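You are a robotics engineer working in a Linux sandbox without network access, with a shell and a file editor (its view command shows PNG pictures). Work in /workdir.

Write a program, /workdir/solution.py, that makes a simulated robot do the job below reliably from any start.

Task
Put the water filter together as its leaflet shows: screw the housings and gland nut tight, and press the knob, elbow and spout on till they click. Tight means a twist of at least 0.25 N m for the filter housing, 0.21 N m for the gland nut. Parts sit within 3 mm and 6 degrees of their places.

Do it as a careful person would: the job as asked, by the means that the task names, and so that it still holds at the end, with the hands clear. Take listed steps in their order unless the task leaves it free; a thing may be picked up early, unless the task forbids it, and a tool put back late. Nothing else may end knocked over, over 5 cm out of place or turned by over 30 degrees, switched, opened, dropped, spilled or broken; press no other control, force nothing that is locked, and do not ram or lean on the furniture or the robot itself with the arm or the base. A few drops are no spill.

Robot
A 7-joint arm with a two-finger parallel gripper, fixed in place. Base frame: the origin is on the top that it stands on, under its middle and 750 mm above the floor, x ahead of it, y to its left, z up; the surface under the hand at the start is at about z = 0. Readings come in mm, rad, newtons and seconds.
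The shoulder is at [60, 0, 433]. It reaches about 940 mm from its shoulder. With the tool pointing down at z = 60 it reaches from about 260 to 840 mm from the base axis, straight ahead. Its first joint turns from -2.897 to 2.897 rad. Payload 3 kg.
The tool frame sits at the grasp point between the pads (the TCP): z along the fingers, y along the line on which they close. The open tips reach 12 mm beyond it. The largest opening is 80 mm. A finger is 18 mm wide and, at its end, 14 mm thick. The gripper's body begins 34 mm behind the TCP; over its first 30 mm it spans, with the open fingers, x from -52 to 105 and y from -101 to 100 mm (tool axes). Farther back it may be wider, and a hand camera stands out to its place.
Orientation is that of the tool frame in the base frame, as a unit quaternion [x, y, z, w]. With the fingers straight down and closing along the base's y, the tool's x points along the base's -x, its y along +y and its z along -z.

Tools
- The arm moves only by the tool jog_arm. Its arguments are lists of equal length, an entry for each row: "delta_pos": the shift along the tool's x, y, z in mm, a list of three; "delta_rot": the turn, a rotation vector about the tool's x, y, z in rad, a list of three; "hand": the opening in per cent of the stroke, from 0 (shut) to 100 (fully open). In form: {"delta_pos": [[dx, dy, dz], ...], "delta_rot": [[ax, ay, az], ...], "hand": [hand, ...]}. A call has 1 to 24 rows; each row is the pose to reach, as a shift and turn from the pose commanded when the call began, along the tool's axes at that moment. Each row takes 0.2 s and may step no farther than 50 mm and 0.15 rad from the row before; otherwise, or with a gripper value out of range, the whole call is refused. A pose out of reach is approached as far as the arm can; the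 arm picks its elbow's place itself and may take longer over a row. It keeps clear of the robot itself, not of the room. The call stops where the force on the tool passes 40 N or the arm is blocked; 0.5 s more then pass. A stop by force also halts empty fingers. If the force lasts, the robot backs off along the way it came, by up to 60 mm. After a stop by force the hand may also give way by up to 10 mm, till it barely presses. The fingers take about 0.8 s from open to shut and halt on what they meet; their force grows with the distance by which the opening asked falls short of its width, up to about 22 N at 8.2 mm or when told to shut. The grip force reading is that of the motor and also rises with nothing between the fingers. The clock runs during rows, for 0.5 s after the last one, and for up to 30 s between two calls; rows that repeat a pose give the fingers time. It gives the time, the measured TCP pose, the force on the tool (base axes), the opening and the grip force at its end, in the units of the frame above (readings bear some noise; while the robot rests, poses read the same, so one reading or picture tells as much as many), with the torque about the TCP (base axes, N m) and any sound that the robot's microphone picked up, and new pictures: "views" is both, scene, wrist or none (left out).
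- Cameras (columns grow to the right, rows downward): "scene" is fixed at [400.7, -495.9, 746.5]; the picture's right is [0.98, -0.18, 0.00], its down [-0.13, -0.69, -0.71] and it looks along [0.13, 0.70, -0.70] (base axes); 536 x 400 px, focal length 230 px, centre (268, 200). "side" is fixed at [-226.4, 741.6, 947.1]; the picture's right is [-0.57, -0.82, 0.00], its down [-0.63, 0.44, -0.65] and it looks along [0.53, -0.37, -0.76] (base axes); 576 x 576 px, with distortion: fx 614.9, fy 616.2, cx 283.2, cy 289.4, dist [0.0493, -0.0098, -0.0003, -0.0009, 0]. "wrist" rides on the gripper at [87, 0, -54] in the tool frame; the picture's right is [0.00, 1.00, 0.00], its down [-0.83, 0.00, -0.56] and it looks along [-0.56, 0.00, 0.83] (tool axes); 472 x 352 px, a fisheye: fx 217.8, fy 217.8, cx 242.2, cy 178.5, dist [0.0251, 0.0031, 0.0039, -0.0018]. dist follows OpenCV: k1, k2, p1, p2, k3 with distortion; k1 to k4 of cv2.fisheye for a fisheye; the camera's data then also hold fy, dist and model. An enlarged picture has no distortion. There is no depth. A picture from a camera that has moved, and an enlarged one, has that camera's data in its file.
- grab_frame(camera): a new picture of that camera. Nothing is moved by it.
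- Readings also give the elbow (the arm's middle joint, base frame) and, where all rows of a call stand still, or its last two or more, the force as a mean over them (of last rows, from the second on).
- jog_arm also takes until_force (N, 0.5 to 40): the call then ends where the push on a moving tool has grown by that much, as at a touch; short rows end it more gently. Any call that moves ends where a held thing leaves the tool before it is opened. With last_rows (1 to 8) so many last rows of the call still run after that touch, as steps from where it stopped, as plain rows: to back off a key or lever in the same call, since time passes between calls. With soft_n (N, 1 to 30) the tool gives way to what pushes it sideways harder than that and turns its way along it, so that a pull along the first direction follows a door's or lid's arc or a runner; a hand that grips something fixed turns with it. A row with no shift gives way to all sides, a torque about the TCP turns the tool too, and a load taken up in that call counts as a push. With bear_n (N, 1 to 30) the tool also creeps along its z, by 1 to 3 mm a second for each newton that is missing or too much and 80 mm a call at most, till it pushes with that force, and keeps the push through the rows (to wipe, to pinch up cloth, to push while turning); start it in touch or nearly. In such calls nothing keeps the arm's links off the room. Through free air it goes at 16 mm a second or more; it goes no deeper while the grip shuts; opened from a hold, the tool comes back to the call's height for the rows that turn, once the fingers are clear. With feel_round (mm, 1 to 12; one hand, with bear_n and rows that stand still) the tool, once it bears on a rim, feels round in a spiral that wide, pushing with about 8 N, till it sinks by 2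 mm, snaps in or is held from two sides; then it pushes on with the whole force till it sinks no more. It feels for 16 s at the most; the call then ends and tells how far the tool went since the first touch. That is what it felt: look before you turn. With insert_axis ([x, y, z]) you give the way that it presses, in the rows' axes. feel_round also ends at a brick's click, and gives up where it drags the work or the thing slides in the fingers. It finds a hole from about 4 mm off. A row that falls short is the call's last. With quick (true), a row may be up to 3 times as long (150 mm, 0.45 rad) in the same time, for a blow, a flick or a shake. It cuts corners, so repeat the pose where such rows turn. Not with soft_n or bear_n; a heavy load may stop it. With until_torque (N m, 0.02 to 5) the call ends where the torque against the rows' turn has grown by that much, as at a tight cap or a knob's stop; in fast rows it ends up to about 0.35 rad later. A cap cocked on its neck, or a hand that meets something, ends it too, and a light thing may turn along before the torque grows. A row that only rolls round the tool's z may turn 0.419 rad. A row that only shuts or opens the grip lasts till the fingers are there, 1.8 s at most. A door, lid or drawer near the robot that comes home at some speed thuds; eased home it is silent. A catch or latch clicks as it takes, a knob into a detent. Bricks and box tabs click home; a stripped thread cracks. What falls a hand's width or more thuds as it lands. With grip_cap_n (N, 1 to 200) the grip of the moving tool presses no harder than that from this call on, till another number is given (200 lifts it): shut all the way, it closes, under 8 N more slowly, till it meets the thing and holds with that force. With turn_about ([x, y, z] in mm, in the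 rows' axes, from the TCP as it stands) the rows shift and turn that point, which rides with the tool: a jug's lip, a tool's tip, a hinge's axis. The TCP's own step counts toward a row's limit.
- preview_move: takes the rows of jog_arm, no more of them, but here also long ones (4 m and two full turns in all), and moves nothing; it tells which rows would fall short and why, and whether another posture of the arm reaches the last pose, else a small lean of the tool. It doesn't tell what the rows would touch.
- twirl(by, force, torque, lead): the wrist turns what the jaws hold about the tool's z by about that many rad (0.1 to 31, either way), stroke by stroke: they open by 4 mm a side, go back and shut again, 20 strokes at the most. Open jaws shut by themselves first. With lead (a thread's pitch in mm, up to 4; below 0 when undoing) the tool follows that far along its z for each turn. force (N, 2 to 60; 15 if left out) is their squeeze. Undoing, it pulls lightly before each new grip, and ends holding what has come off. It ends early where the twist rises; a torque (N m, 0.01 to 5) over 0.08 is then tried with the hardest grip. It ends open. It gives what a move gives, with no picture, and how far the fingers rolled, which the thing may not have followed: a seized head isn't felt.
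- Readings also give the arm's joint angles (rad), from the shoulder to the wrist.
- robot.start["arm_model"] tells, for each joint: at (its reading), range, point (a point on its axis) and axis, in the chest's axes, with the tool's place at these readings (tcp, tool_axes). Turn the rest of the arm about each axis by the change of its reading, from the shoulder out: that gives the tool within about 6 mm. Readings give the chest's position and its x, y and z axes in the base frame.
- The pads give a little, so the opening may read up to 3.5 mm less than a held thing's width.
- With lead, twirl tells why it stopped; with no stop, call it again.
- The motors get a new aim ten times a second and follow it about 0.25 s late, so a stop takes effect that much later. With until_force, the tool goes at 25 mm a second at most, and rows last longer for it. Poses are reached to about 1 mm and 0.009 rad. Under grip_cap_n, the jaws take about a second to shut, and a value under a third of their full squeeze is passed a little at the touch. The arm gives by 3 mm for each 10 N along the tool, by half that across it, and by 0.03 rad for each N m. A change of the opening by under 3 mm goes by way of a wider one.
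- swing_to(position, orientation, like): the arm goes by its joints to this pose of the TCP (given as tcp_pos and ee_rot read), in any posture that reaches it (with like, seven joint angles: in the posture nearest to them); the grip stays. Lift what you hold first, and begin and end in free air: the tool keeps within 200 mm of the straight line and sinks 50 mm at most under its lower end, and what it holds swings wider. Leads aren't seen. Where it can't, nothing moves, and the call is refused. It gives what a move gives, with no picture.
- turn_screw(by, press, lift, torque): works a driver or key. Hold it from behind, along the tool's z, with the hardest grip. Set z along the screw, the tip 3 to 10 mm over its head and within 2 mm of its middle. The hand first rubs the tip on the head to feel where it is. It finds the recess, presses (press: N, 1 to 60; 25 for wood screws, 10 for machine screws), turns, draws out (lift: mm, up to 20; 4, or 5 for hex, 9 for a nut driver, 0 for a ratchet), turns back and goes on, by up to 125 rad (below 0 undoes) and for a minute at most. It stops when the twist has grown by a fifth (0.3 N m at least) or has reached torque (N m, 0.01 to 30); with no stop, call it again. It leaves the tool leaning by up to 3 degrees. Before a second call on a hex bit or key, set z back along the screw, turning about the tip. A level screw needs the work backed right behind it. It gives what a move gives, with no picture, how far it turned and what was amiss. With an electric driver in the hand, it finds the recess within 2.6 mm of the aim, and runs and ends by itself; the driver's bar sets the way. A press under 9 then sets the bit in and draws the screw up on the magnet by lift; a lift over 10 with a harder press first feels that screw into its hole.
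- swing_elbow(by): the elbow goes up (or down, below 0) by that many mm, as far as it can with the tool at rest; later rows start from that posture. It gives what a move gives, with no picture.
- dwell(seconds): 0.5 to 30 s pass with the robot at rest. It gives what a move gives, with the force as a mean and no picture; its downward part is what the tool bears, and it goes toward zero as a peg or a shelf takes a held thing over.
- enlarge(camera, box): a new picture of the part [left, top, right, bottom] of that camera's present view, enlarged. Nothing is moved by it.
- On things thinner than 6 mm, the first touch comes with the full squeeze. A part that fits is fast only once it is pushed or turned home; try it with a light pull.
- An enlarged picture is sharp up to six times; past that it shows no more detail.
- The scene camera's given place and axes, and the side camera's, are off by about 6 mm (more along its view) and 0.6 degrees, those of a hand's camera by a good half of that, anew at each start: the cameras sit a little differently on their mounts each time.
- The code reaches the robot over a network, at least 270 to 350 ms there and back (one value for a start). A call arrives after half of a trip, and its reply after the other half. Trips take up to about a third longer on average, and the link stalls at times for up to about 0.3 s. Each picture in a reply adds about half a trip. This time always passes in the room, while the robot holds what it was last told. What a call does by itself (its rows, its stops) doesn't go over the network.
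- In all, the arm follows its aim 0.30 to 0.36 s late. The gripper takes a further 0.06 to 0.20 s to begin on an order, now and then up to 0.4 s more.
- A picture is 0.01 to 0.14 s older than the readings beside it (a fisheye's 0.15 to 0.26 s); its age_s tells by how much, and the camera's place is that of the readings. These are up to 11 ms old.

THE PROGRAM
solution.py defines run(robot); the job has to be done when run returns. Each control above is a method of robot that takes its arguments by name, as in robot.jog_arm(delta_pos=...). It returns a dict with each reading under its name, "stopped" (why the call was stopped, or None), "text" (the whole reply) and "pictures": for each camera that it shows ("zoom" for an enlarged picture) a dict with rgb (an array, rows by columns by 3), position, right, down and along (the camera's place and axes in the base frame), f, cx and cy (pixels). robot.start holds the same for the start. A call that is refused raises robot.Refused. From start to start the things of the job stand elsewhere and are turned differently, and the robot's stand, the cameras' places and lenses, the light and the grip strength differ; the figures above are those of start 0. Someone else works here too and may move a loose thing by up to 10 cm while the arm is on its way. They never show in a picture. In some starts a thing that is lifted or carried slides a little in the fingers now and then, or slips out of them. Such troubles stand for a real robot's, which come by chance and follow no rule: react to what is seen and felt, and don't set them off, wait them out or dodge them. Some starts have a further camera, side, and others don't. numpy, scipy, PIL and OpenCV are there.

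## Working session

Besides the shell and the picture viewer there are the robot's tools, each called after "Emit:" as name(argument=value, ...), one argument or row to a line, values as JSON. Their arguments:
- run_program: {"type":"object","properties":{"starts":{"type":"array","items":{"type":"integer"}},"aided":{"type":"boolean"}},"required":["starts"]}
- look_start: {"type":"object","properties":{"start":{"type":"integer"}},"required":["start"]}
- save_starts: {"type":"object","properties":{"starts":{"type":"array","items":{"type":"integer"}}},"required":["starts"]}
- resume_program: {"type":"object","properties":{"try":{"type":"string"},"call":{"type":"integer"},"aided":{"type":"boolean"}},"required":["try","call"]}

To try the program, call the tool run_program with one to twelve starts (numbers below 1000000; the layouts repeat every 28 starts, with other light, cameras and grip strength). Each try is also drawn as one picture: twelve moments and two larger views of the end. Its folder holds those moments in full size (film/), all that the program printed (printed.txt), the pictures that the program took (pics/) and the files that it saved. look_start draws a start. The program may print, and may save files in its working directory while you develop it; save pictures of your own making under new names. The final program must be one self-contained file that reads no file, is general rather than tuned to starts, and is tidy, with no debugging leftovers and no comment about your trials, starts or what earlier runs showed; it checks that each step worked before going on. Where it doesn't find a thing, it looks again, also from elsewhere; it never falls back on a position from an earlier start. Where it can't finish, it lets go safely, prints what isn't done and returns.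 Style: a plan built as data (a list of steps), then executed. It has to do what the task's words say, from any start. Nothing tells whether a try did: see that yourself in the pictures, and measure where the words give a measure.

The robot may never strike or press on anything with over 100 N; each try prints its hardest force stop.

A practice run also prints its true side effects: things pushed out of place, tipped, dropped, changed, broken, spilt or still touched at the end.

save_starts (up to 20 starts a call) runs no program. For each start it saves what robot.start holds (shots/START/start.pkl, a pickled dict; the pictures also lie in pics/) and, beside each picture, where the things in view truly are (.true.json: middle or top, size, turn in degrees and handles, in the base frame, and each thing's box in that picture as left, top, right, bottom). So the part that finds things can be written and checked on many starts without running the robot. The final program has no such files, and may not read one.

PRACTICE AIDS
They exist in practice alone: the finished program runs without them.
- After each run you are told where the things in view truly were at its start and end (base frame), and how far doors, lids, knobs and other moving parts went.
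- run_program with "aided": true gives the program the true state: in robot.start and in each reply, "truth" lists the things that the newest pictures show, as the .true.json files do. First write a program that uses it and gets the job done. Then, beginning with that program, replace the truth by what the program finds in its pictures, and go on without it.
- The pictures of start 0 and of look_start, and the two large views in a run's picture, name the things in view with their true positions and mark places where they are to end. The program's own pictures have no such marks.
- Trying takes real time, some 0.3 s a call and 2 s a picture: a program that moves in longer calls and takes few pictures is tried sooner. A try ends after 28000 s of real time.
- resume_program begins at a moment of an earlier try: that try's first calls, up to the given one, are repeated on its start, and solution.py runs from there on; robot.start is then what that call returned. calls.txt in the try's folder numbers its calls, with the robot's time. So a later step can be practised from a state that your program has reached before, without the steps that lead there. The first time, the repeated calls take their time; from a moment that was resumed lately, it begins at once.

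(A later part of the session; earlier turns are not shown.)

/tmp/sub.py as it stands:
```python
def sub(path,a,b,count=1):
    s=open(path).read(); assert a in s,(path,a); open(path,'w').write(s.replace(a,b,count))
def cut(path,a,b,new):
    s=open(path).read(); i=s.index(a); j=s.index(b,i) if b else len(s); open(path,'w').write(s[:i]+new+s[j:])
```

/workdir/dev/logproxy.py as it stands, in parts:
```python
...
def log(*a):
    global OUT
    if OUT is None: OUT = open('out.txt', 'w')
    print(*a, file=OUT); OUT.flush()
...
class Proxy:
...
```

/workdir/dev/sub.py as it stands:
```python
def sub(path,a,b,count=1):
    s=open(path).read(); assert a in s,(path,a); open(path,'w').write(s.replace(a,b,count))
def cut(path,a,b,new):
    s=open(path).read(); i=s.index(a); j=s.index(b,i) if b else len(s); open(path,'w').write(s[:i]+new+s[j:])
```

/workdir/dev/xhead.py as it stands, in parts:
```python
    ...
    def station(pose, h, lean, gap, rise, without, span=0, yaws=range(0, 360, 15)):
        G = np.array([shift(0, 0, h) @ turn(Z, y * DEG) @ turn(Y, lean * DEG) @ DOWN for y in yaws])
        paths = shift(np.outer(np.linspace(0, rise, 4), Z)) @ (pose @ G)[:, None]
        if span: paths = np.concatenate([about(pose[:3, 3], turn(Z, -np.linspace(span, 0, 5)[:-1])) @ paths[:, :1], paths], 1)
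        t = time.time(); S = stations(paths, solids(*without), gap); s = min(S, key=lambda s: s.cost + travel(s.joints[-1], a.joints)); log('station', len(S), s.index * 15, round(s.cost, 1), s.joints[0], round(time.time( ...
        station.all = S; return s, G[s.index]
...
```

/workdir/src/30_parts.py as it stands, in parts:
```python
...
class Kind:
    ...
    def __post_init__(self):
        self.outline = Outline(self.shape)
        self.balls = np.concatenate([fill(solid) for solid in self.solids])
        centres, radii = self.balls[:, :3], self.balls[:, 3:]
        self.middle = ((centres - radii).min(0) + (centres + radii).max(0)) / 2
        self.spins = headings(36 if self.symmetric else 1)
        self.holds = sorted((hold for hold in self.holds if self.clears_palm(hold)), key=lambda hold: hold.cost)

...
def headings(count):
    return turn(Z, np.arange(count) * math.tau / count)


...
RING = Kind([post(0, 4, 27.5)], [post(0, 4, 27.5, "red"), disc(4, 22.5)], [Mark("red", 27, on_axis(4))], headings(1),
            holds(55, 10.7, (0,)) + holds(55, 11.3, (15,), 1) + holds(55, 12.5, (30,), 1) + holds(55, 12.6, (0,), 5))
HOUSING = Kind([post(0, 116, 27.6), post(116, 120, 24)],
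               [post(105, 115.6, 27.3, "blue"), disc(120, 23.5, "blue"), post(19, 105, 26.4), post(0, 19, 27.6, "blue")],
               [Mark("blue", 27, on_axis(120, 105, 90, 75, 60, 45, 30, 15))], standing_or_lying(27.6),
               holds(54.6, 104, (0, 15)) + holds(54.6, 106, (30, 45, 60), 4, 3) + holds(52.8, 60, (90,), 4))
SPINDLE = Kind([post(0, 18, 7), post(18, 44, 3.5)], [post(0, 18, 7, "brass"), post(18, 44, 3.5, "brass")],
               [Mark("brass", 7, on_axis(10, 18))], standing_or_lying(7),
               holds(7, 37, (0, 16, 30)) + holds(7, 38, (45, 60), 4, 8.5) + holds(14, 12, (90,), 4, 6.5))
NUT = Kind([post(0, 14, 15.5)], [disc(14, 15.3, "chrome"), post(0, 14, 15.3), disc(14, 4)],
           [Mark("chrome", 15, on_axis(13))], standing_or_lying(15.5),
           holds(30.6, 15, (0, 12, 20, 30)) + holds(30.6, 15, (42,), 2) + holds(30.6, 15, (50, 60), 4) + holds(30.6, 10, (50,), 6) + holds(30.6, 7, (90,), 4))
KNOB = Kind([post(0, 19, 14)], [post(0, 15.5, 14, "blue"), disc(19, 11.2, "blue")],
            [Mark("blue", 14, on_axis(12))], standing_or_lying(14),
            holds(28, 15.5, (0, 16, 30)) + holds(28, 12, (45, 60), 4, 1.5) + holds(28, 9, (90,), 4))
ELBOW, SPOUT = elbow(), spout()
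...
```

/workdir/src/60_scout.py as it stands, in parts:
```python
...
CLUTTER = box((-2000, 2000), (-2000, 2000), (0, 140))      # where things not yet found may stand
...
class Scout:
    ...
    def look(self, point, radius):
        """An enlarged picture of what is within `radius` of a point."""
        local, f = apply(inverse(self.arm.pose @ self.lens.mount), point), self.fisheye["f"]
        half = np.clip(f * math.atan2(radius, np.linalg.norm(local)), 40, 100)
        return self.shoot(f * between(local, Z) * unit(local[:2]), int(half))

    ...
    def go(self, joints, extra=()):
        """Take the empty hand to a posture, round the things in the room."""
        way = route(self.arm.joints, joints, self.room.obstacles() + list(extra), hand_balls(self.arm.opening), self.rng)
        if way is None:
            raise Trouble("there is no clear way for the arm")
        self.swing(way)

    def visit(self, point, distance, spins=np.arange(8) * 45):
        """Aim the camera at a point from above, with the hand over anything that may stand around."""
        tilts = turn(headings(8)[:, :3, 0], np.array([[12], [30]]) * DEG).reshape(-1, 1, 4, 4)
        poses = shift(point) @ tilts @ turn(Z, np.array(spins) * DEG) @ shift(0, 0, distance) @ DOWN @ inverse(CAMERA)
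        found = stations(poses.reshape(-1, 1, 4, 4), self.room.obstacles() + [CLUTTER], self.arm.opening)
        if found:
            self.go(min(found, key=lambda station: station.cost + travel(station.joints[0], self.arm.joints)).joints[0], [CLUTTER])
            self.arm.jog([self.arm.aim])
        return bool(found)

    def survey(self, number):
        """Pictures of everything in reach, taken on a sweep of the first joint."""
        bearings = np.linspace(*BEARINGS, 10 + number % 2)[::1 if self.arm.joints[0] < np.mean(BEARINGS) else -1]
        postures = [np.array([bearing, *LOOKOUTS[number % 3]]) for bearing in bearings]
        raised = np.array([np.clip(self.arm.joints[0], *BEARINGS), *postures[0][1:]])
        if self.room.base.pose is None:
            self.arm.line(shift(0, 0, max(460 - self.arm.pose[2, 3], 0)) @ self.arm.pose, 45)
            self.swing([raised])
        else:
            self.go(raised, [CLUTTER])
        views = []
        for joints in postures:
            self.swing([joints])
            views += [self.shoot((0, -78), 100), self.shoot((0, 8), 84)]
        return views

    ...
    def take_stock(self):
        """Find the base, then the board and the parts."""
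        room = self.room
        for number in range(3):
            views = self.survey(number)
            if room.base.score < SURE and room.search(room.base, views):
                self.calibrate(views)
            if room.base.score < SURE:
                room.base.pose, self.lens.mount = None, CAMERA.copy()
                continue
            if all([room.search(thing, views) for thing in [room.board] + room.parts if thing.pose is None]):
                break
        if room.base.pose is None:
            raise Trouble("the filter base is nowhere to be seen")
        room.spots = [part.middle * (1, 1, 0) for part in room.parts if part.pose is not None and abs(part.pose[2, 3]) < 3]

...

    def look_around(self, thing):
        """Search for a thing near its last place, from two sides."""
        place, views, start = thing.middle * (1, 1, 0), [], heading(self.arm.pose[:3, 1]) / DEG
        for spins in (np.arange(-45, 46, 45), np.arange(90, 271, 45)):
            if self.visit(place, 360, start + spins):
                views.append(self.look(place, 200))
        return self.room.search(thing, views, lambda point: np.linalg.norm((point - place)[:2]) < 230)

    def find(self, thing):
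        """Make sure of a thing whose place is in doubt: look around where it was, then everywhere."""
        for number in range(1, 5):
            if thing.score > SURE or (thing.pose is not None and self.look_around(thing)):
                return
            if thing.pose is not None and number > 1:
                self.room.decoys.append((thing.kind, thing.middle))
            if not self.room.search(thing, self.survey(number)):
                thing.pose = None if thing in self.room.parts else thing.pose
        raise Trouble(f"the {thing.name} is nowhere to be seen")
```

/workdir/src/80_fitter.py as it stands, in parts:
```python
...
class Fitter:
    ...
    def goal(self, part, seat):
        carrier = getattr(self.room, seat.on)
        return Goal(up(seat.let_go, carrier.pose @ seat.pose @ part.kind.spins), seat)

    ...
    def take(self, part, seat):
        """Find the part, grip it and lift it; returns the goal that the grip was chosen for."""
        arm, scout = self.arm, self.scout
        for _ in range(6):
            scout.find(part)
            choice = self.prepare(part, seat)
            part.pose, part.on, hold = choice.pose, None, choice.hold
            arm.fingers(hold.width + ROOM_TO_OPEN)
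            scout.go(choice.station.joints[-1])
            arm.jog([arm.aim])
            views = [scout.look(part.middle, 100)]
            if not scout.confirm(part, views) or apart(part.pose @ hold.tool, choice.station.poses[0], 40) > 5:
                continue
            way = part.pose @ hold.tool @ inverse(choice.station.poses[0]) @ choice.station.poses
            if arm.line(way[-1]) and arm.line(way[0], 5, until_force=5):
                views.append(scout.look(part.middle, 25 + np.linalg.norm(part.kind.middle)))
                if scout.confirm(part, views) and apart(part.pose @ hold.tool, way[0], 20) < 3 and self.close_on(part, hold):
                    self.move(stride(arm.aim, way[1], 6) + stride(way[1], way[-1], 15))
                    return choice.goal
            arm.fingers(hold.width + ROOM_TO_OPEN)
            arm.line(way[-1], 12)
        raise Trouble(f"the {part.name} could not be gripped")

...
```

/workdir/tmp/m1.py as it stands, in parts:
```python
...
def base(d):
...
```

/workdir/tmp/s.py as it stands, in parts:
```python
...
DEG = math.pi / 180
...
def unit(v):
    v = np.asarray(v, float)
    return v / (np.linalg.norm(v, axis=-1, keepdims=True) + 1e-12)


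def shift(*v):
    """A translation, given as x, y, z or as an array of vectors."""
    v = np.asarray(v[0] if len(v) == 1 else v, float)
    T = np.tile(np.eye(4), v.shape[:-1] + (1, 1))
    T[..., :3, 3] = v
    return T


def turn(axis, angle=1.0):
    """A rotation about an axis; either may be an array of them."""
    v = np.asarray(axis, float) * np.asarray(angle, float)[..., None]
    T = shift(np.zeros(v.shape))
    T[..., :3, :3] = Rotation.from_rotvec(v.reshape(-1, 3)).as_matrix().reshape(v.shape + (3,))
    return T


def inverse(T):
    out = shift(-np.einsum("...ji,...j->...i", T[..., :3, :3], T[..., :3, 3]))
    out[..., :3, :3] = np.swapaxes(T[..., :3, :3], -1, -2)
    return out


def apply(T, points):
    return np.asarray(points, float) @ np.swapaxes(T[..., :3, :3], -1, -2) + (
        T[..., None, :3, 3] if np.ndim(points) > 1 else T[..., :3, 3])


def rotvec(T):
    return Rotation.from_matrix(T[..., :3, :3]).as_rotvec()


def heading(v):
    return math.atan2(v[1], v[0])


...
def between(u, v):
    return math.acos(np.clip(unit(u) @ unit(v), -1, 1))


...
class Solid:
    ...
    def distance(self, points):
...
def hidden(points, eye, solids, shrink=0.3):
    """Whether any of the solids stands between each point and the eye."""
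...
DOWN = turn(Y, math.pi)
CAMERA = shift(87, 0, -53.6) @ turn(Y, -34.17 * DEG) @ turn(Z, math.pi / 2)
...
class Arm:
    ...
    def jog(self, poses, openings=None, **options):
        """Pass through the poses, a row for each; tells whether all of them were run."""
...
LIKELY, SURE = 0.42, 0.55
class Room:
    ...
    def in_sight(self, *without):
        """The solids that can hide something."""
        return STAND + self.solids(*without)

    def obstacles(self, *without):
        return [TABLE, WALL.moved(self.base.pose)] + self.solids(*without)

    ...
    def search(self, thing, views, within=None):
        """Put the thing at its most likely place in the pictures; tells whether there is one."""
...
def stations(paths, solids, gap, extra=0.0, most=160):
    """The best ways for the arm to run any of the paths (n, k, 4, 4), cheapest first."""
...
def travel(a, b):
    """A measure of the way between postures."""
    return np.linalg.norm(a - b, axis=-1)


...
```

```bash
cd /workdir && python3 - <<'EOF'
import sys; sys.path.insert(0,'dev')
from sub import *
P='src/60_scout.py'
cut(P,'    def visit(','    def survey(','''    def visit(self, point, distance, spins=np.arange(8) * 45, earlier=()):
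        """Aim the camera at a point from above, from another side than in earlier views,
        with the hand over anything that may stand around."""
        tilts = turn(headings(8)[:, :3, 0], np.array([[14], [32]]) * DEG).reshape(-1, 1, 4, 4)
        eyes = (shift(point) @ tilts @ turn(Z, np.array(spins) * DEG) @ shift(0, 0, distance) @ DOWN).reshape(-1, 4, 4)
        around = [solid for solid in self.room.in_sight() if solid.distance(point) > 12]
        extra = 12.0 * hidden(eyes[:, :3, 3], point, around, -8.0)
        for view in earlier:
            extra += 12 * np.exp(-(np.linalg.norm(unit(eyes[:, :3, 3] - point) - unit(view.eye - point), axis=-1) / 0.5) ** 2)
        found = stations((eyes @ inverse(CAMERA))[:, None], self.room.obstacles() + [CLUTTER], self.arm.opening, extra)
        if found:
            self.go(min(found, key=lambda station: station.cost + travel(station.joints[0], self.arm.joints)).joints[0], [CLUTTER])
            self.arm.jog([self.arm.aim])
        return bool(found)

''')
cut(P,'    def look_around(','    def find(','''    def look_around(self, thing, radius):
        """Search for a thing within `radius` of its last place, from two sides."""
        place, views = thing.middle, []
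        for _ in range(2):
            if self.visit(place, 250 + 0.55 * radius, earlier=views):
                views.append(self.look(place, radius))
        return bool(views) and self.room.search(thing, views, lambda point: np.linalg.norm((point - place)[:2]) < 1.15 * radius)

''')
sub(P,'''            if thing.score > SURE or (thing.pose is not None and self.look_around(thing)):
                return
''','''            radii = [] if thing.pose is None else [35 + thing.kind.size, 200][number == 1 and not thing.score:]
            if thing.score > SURE or any(self.look_around(thing, radius) for radius in radii):
                return
''')
sub(P,'''        room.spots = [''','''        for part in room.parts:
            part.score = min(part.score, LIKELY if part.kind.size < 26 else 1.0)
        room.spots = [''')
sub('src/30_parts.py',"        self.spins = ","        self.size = (np.linalg.norm(centres - self.middle, axis=-1) + radii[:, 0]).max()\n        self.spins = ")
sub('src/80_fitter.py',"25 + np.linalg.norm(part.kind.middle)","20 + part.kind.size")
EOF
cat > dev/full.py <<'EOF'


# ======== DEV: hooks round the real program
def S(T): return 'None' if T is None else f'({T[0,3]:.1f},{T[1,3]:.1f},{T[2,3]:.1f} y{heading(T[:3,0])/DEG:.0f} t{between(T[:3,2],Z)/DEG:.1f})'
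DEV = {}
def truth_error(th, pose=None):
    pose = th.pose if pose is None else pose
    T = DEV['r'].truth
    if pose is None or not T: return '?'
    c = apply(pose, (8.5, 0, 20) if th.kind is ELBOW else (32.4, 0, 76) if th.kind is SPOUT else th.kind.middle)
    ts = [t for t in T if th.name.rstrip(' 123') in t['name']]
    if not ts: return '?'
    t = min(ts, key=lambda t: np.linalg.norm(c - t['centre'])); return f"err {(c - t['centre']).round(1).tolist()} tilt {t['tilt']}"
def hook(cls, name, after=None, before=None):
    old = getattr(cls, name)
    def new(self, *a, **k):
        state = before(self, *a, **k) if before else None
        t0 = time.process_time(); out = old(self, *a, **k)
        if after: after(self, out, state, time.process_time() - t0, *a, **k)
        return out
    setattr(cls, name, new)
def keep(self, v, state, dt, *a):
    f = DEV['f']
    with open('looks.pkl', 'ab') as o:
        pickle.dump(dict(n=DEV['r'].n, png=cv2.imencode('.png', v.rgb)[1], f=v.f, centre=v.centre, tool=v.tool, pose=f.arm.pose, gap=f.arm.gap, joints=f.arm.joints, lens=(v.lens.mount, v.lens.white),
                         things=[(t.name, t.pose, t.score, t.on and t.on.name) for t in f.room.things], held=f.held and f.held.name, grip=f.grip, truth=DEV['r'].truth, step=DEV.get('step'), spots=f.room.spots), o)
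hook(Scout, 'shoot', keep)
def lean_of(h): return round(math.degrees(math.acos(np.clip(-h.tool[2, 2], -1, 1))))
hook(Fitter, 'prepare', lambda s, c, _, dt, p, seat: log(f'PREP {p.name} at {S(p.pose)} {truth_error(p)} cost {c.cost:.0f} lean {lean_of(c.hold)} w{c.hold.width} to {c.goal.seat.on or "table"} cpu {dt:.0f}'))
hook(Scout, 'confirm', lambda s, ok, p0, dt, th, v: log(f'CONF #{DEV["r"].n} {th.name} {ok} s{th.score:.2f} moved {np.linalg.norm(th.middle - p0):.1f} {S(th.pose)} {truth_error(th)}'), lambda s, th, v: th.middle)
hook(Room, 'search', lambda s, ok, _, dt, th, v, *a: log(f'SRCH #{DEV["r"].n} {th.name} {ok} s{th.score:.2f} {S(th.pose)} {truth_error(th)} views {len(v)} cpu {dt:.1f}'))
hook(Fitter, 'close_on', lambda s, ok, _, dt, p, h: log(f'GRIP {p.name} {ok} gap {s.arm.gap} of {h.width} force {DEV["r"].last["grasp_force"]}'))
def after_sight(s, pose, st, dt, *a):
    d = st[0] @ inverse(s.grip); d = inverse(s.grip) @ st[0]; p = s.held
    foot = apply(inverse(s.grip), (0, 0, 0)) - apply(inverse(st[0]), (0, 0, 0))
    log(f'SIGHT #{DEV["r"].n} {p.name} foot moved {foot.round(1)} turned {(rotvec(d) / DEG).round(1)} {truth_error(p)} (before {truth_error(p, s.arm.pose @ inverse(st[0]))}) base moved {(s.room.base.pose[:2, 3] - st[1][:2, 3]).round(1)} goal {S(pose)}')
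hook(Fitter, 'sight', after_sight, lambda s, *a: (s.grip, s.room.base.pose))
hook(Fitter, 'lower', lambda s, ok, _, dt, pose, seat: log(f'LOWER {s.held.name} {ok} dz {s.held.pose[2, 3] - pose[2, 3]:.1f} {truth_error(s.held)}'))
_strokes = choose_strokes
def choose_strokes(*a):
    s = _strokes(*a); log('STROKES', s and (lean_of(s[0]), round(s[1].cost), s[2])); return s
_carry_out = carry_out
def carry_out(fitter, step, part):
    DEV['step'] = step.part; log(f'STEP {step.part} #{DEV["r"].n} t{DEV["r"].last["time_s"]:.0f} cpu {time.process_time():.0f}'); return _carry_out(fitter, step, part)
hook(Fitter, '__init__', lambda s, *a: DEV.update(f=s))
def watch_truth(self, out, st, dt, reply):
    T, f = reply.get('truth'), DEV.get('f')
    if not T or not f: return
    T = [t for t in T if not any(k in t['name'] for k in ('base', 'leaflet', 'board'))]
    old = DEV.setdefault('T', [dict(t) for t in T])
    if len(old) == len(T):
        for o, t in zip(old, T):
            near = np.linalg.norm(np.array(t['centre']) - f.arm.pose[:3, 3]) < 130 and DEV.get('step', '').rstrip(' 123') in t['name']
            if np.linalg.norm(np.array(o['centre']) - t['centre']) > 2.5 or near:
                if not near: log(f'MOVED #{DEV["r"].n} {t["name"]} {o["centre"]} -> {t["centre"]} tilt {t["tilt"]} tcp {f.arm.pose[:3, 3].round()}')
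                o.update(t)
hook(Arm, 'read', watch_truth)
_print = print
def print(*a, **k):
    if 'file' in k: return _print(*a, **k)
    log('PRINT', *a); _print(*a)
_run = run
def run(robot):
    DEV['r'] = r = Proxy(robot)
    try: _run(r)
    except Exception: log('CRASH', traceback.format_exc()); _print('CRASH')
    log(f'END t{r.last["time_s"]:.0f} cpu {time.process_time():.0f}')
    b = DEV['f'].room.base.pose
    for t in r.truth or []: log('FINAL', t['name'], apply(inverse(b), t['centre']).round(1), t['tilt'], round(t['yaw'] - heading(b[:3, 0]) / DEG) % 360)
EOF
./build.sh dev/full.py && python3 -c "
import sys; sys.path.insert(0,'tmp'); from s import *
print([(k.size.round(1)) for k in (RING,SPINDLE,NUT,KNOB,ELBOW,HOUSING,SPOUT)])"
```

```text
1723 solution.py
[np.float64(27.5), np.float64(22.0), np.float64(15.5), np.float64(14.0), np.float64(22.8), np.float64(64.0), np.float64(82.9)]
```

Emit:
run_program(
  starts=[12,3,9,27],
  aided=true,
)

```text
start 12: the program ran to its end; ended at 1698 s after 704 calls; force stops 0; side effects: none; picture: runs/029_start12/film.png
truly, at the start (base frame, mm): seal ring middle [227.0, 121.0, 20.0], turned -91.0 degrees; white cartridge middle [363.0, 490.0, 43.0], turned 5.0 degrees; seal ring middle [225.0, 41.0, 20.0], turned -91.0 degrees; black cartridge middle [10.0, 481.0, 43.0], turned 140.0 degrees; seal ring middle [224.0, -39.0, 20.0], turned -91.0 degrees; orange cartridge middle [163.0, 708.0, 43.0], turned 89.0 degrees; valve spindle middle [410.0, -113.0, 22.0], turned -118.0 degrees; filter housing middle [189.0, 798.0, 60.0], turned 76.0 degrees; filter housing middle [376.0, 714.0, 60.0], turned -127.0 degrees; filter housing middle [107.0, 502.0, 60.0], turned -71.0 degrees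; gland nut middle [340.0, -116.0, 7.0], turned -111.0 degrees; valve knob middle [480.0, 114.0, 10.0], turned -85.0 degrees; swivel spout middle [389.0, -4.0, 86.0], turned 179.0 degrees; inlet elbow middle [257.0, -126.0, 8.0], turned -95.0 degrees; filter parts board middle [308.0, 39.0, 22.0], turned -91.0 degrees; water filter leaflet middle [549.0, 423.0, 133.0], turned -97.0 degrees
truly, at the end (base frame, mm): seal ring middle [266.0, 292.0, 34.0], turned -170.0 degrees; white cartridge middle [265.0, 457.0, 91.0], turned 16.0 degrees; seal ring middle [266.0, 374.0, 34.0], turned -170.0 degrees; black cartridge middle [266.0, 375.0, 91.0], turned 101.0 degrees; seal ring middle [264.0, 456.0, 34.0], turned -99.0 degrees; orange cartridge middle [267.0, 293.0, 91.0], turned 48.0 degrees; valve spindle middle [242.0, 216.0, 54.0], turned -47.0 degrees; filter housing middle [265.0, 457.0, 96.0], turned 57.0 degrees; filter housing middle [265.0, 375.0, 96.0], turned -156.0 degrees; filter housing middle [266.0, 293.0, 96.0], turned -101.0 degrees; gland nut middle [241.0, 216.0, 46.0], turned -58.0 degrees; valve knob middle [242.0, 216.0, 73.0], turned -95.0 degrees; swivel spout middle [388.0, 17.0, 16.0], turned 39.0 degrees; inlet elbow middle [264.0, 527.0, 52.0], turned -89.0 degrees; filter parts board middle [308.0, 39.0, 22.0], turned -91.0 degrees; filter base middle [266.0, 357.0, 32.0], turned -89.0 degrees
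swivel spout: the swivel spout would not go on
swivel spout: the hand cannot get at the swivel spout
swivel spout: the hand cannot get at the swivel spout
swivel spout: the hand cannot get at the swivel spout
Stopped: the hand cannot get at the swivel spout
Not done: swivel spout, press it in

start 3: the program ran to its end; ended at 548 s after 307 calls; force stops 0; side effects: none; picture: runs/029_start3/film.png
truly, at the start (base frame, mm): seal ring middle [172.0, -164.0, 20.0], turned 179.0 degrees; white cartridge middle [766.0, -27.0, 43.0], turned -68.0 degrees; seal ring middle [93.0, -162.0, 20.0], turned 179.0 degrees; black cartridge middle [655.0, -395.0, 43.0], turned 33.0 degrees; seal ring middle [13.0, -160.0, 20.0], turned 179.0 degrees; orange cartridge middle [508.0, -110.0, 43.0], turned -32.0 degrees; valve spindle middle [288.0, -326.0, 22.0], turned 160.0 degrees; filter housing middle [700.0, -117.0, 60.0], turned 79.0 degrees; filter housing middle [643.0, -282.0, 60.0], turned 78.0 degrees; filter housing middle [743.0, -303.0, 60.0], turned -56.0 degrees; gland nut middle [386.0, -315.0, 7.0], turned 32.0 degrees; valve knob middle [-66.0, -212.0, 10.0], turned -65.0 degrees; swivel spout middle [47.0, -326.0, 86.0], turned 89.0 degrees; inlet elbow middle [185.0, -325.0, 18.0], turned 163.0 degrees; filter parts board middle [91.0, -245.0, 22.0], turned 179.0 degrees; water filter leaflet middle [363.0, -530.0, 133.0], turned -178.0 degrees
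truly, at the end (base frame, mm): seal ring middle [511.0, -215.0, 34.0], turned -52.0 degrees; white cartridge middle [766.0, -27.0, 43.0], turned -68.0 degrees; seal ring middle [93.0, -162.0, 20.0], turned 179.0 degrees; black cartridge middle [655.0, -395.0, 43.0], turned 33.0 degrees; seal ring middle [13.0, -160.0, 20.0], turned 179.0 degrees; orange cartridge middle [508.0, -110.0, 43.0], turned -32.0 degrees; valve spindle middle [288.0, -326.0, 22.0], turned 160.0 degrees; filter housing middle [700.0, -117.0, 60.0], turned 79.0 degrees; filter housing middle [643.0, -282.0, 60.0], turned 78.0 degrees; filter housing middle [743.0, -303.0, 60.0], turned -56.0 degrees; gland nut middle [386.0, -315.0, 7.0], turned 32.0 degrees; valve knob middle [-66.0, -212.0, 10.0], turned -65.0 degrees; swivel spout middle [47.0, -326.0, 86.0], turned 89.0 degrees; inlet elbow middle [185.0, -325.0, 18.0], turned 163.0 degrees; filter parts board middle [91.0, -245.0, 22.0], turned 179.0 degrees; filter base middle [410.0, -215.0, 32.0], turned -180.0 degrees
seal ring 2: the seal ring 2 could not be gripped
seal ring 2: the arm was stopped on its way
seal ring 2: the hand cannot get at the seal ring 2
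seal ring 2: the seal ring 2 could not be gripped
Stopped: the seal ring 2 could not be gripped
Not done: seal ring 2, lay it over its boss
Not done: seal ring 3, lay it over its boss
Not done: white cartridge, stand it on its pin
Not done: black cartridge, stand it on its pin
Not done: orange cartridge, stand it on its pin
Not done: filter housing 1, screw it tight
Not done: filter housing 2, screw it tight
Not done: filter housing 3, screw it tight
Not done: valve spindle, stand it in the valve
Not done: gland nut, screw it tight
Not done: valve knob, press it on
Not done: inlet elbow, press it in
Not done: swivel spout, press it in

start 9: the program ran to its end; ended at 665 s after 251 calls; force stops 0; side effects: none; picture: runs/029_start9/film.png
truly, at the start (base frame, mm): seal ring middle [202.0, -204.0, 20.0], turned -84.0 degrees; white cartridge middle [397.0, 157.0, 43.0], turned -142.0 degrees; seal ring middle [211.0, -284.0, 20.0], turned -84.0 degrees; black cartridge middle [396.0, 281.0, 43.0], turned -10.0 degrees; seal ring middle [219.0, -363.0, 20.0], turned -84.0 degrees; orange cartridge middle [514.0, 398.0, 43.0], turned -26.0 degrees; valve spindle middle [365.0, 59.0, 22.0], turned -80.0 degrees; filter housing middle [355.0, 366.0, 60.0], turned -159.0 degrees; filter housing middle [145.0, 335.0, 60.0], turned -90.0 degrees; filter housing middle [31.0, 404.0, 60.0], turned -126.0 degrees; gland nut middle [307.0, -436.0, 7.0], turned -94.0 degrees; valve knob middle [333.0, -255.0, 20.0], turned 24.0 degrees; swivel spout middle [379.0, -307.0, 86.0], turned -174.0 degrees; inlet elbow middle [482.0, -249.0, 8.0], turned 151.0 degrees; water filter leaflet middle [552.0, 64.0, 133.0], turned -89.0 degrees; filter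 parts board middle [293.0, -275.0, 22.0], turned -84.0 degrees
truly, at the end (base frame, mm): seal ring middle [263.0, 149.0, 34.0], turned -37.0 degrees; white cartridge middle [258.0, 231.0, 91.0], turned 91.0 degrees; seal ring middle [268.0, 67.0, 34.0], turned -96.0 degrees; black cartridge middle [264.0, 150.0, 91.0], turned 113.0 degrees; seal ring middle [258.0, 232.0, 34.0], turned -47.0 degrees; orange cartridge middle [268.0, 67.0, 91.0], turned 63.0 degrees; valve spindle middle [365.0, 59.0, 22.0], turned -80.0 degrees; filter housing middle [355.0, 366.0, 60.0], turned -159.0 degrees; filter housing middle [258.0, 231.0, 96.0], turned -96.0 degrees; filter housing middle [31.0, 404.0, 60.0], turned -126.0 degrees; gland nut middle [307.0, -436.0, 7.0], turned -94.0 degrees; valve knob middle [333.0, -255.0, 20.0], turned 24.0 degrees; swivel spout middle [379.0, -307.0, 86.0], turned -174.0 degrees; inlet elbow middle [482.0, -249.0, 8.0], turned 151.0 degrees; filter base middle [264.0, 131.0, 32.0], turned -86.0 degrees; water filter leaflet middle [552.0, 64.0, 133.0], turned -89.0 degrees
filter housing 1: the filter housing 1 does not sit as it should
filter housing 1: the filter housing 1 would not go on
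filter housing 1: there is no clear way for the arm
filter housing 1: there is no clear way for the arm
Stopped: there is no clear way for the arm
Not done: filter housing 1, screw it tight
Not done: filter housing 2, screw it tight
Not done: filter housing 3, screw it tight
Not done: valve spindle, stand it in the valve
Not done: gland nut, screw it tight
Not done: valve knob, press it on
Not done: inlet elbow, press it in
Not done: swivel spout, press it in

start 27: the program ran to its end; ended at 1755 s after 626 calls; force stops 0; side effects: none; picture: runs/029_start27/film.png
truly, at the start (base frame, mm): seal ring middle [21.0, -290.0, 20.0], turned -135.0 degrees; white cartridge middle [333.0, -183.0, 43.0], turned 140.0 degrees; seal ring middle [-35.0, -346.0, 20.0], turned -135.0 degrees; black cartridge middle [474.0, 90.0, 43.0], turned -65.0 degrees; seal ring middle [-92.0, -403.0, 20.0], turned -135.0 degrees; orange cartridge middle [512.0, 43.0, 43.0], turned -18.0 degrees; valve spindle middle [-4.0, -397.0, 32.0], turned 36.0 degrees; filter housing middle [288.0, -266.0, 60.0], turned -33.0 degrees; filter housing middle [625.0, 48.0, 60.0], turned -124.0 degrees; filter housing middle [235.0, 53.0, 60.0], turned 89.0 degrees; gland nut middle [-87.0, -205.0, 7.0], turned -100.0 degrees; valve knob middle [32.0, -599.0, 10.0], turned 57.0 degrees; swivel spout middle [52.0, -493.0, 86.0], turned 135.0 degrees; inlet elbow middle [-31.0, -502.0, 18.0], turned -122.0 degrees; water filter leaflet middle [407.0, -357.0, 133.0], turned -136.0 degrees; filter base middle [230.0, -145.0, 32.0], turned -135.0 degrees
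truly, at the end (base frame, mm): seal ring middle [184.0, -193.0, 34.0], turned -155.0 degrees; white cartridge middle [299.0, -76.0, 91.0], turned 146.0 degrees; seal ring middle [299.0, -76.0, 34.0], turned -155.0 degrees; black cartridge middle [242.0, -134.0, 91.0], turned 20.0 degrees; seal ring middle [242.0, -134.0, 34.0], turned -165.0 degrees; orange cartridge middle [184.0, -192.0, 91.0], turned 67.0 degrees; valve spindle middle [112.0, -228.0, 54.0], turned -10.0 degrees; filter housing middle [184.0, -192.0, 96.0], turned -7.0 degrees; filter housing middle [299.0, -76.0, 96.0], turned -39.0 degrees; filter housing middle [241.0, -134.0, 96.0], turned -16.0 degrees; gland nut middle [112.0, -228.0, 46.0], turned -122.0 degrees; valve knob middle [112.0, -228.0, 73.0], turned -8.0 degrees; swivel spout middle [162.0, -520.0, 12.0], turned 13.0 degrees; inlet elbow middle [349.0, -26.0, 52.0], turned -134.0 degrees; water filter leaflet middle [407.0, -357.0, 133.0], turned -136.0 degrees; filter parts board middle [23.0, -404.0, 22.0], turned -131.0 degrees
inlet elbow: no grip on the inlet elbow suits its seat
swivel spout: the swivel spout could not be carried to its place
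swivel spout: the hand cannot get at the swivel spout
swivel spout: the hand cannot get at the swivel spout
swivel spout: the hand cannot get at the swivel spout
Stopped: the hand cannot get at the swivel spout
Not done: swivel spout, press it in
```

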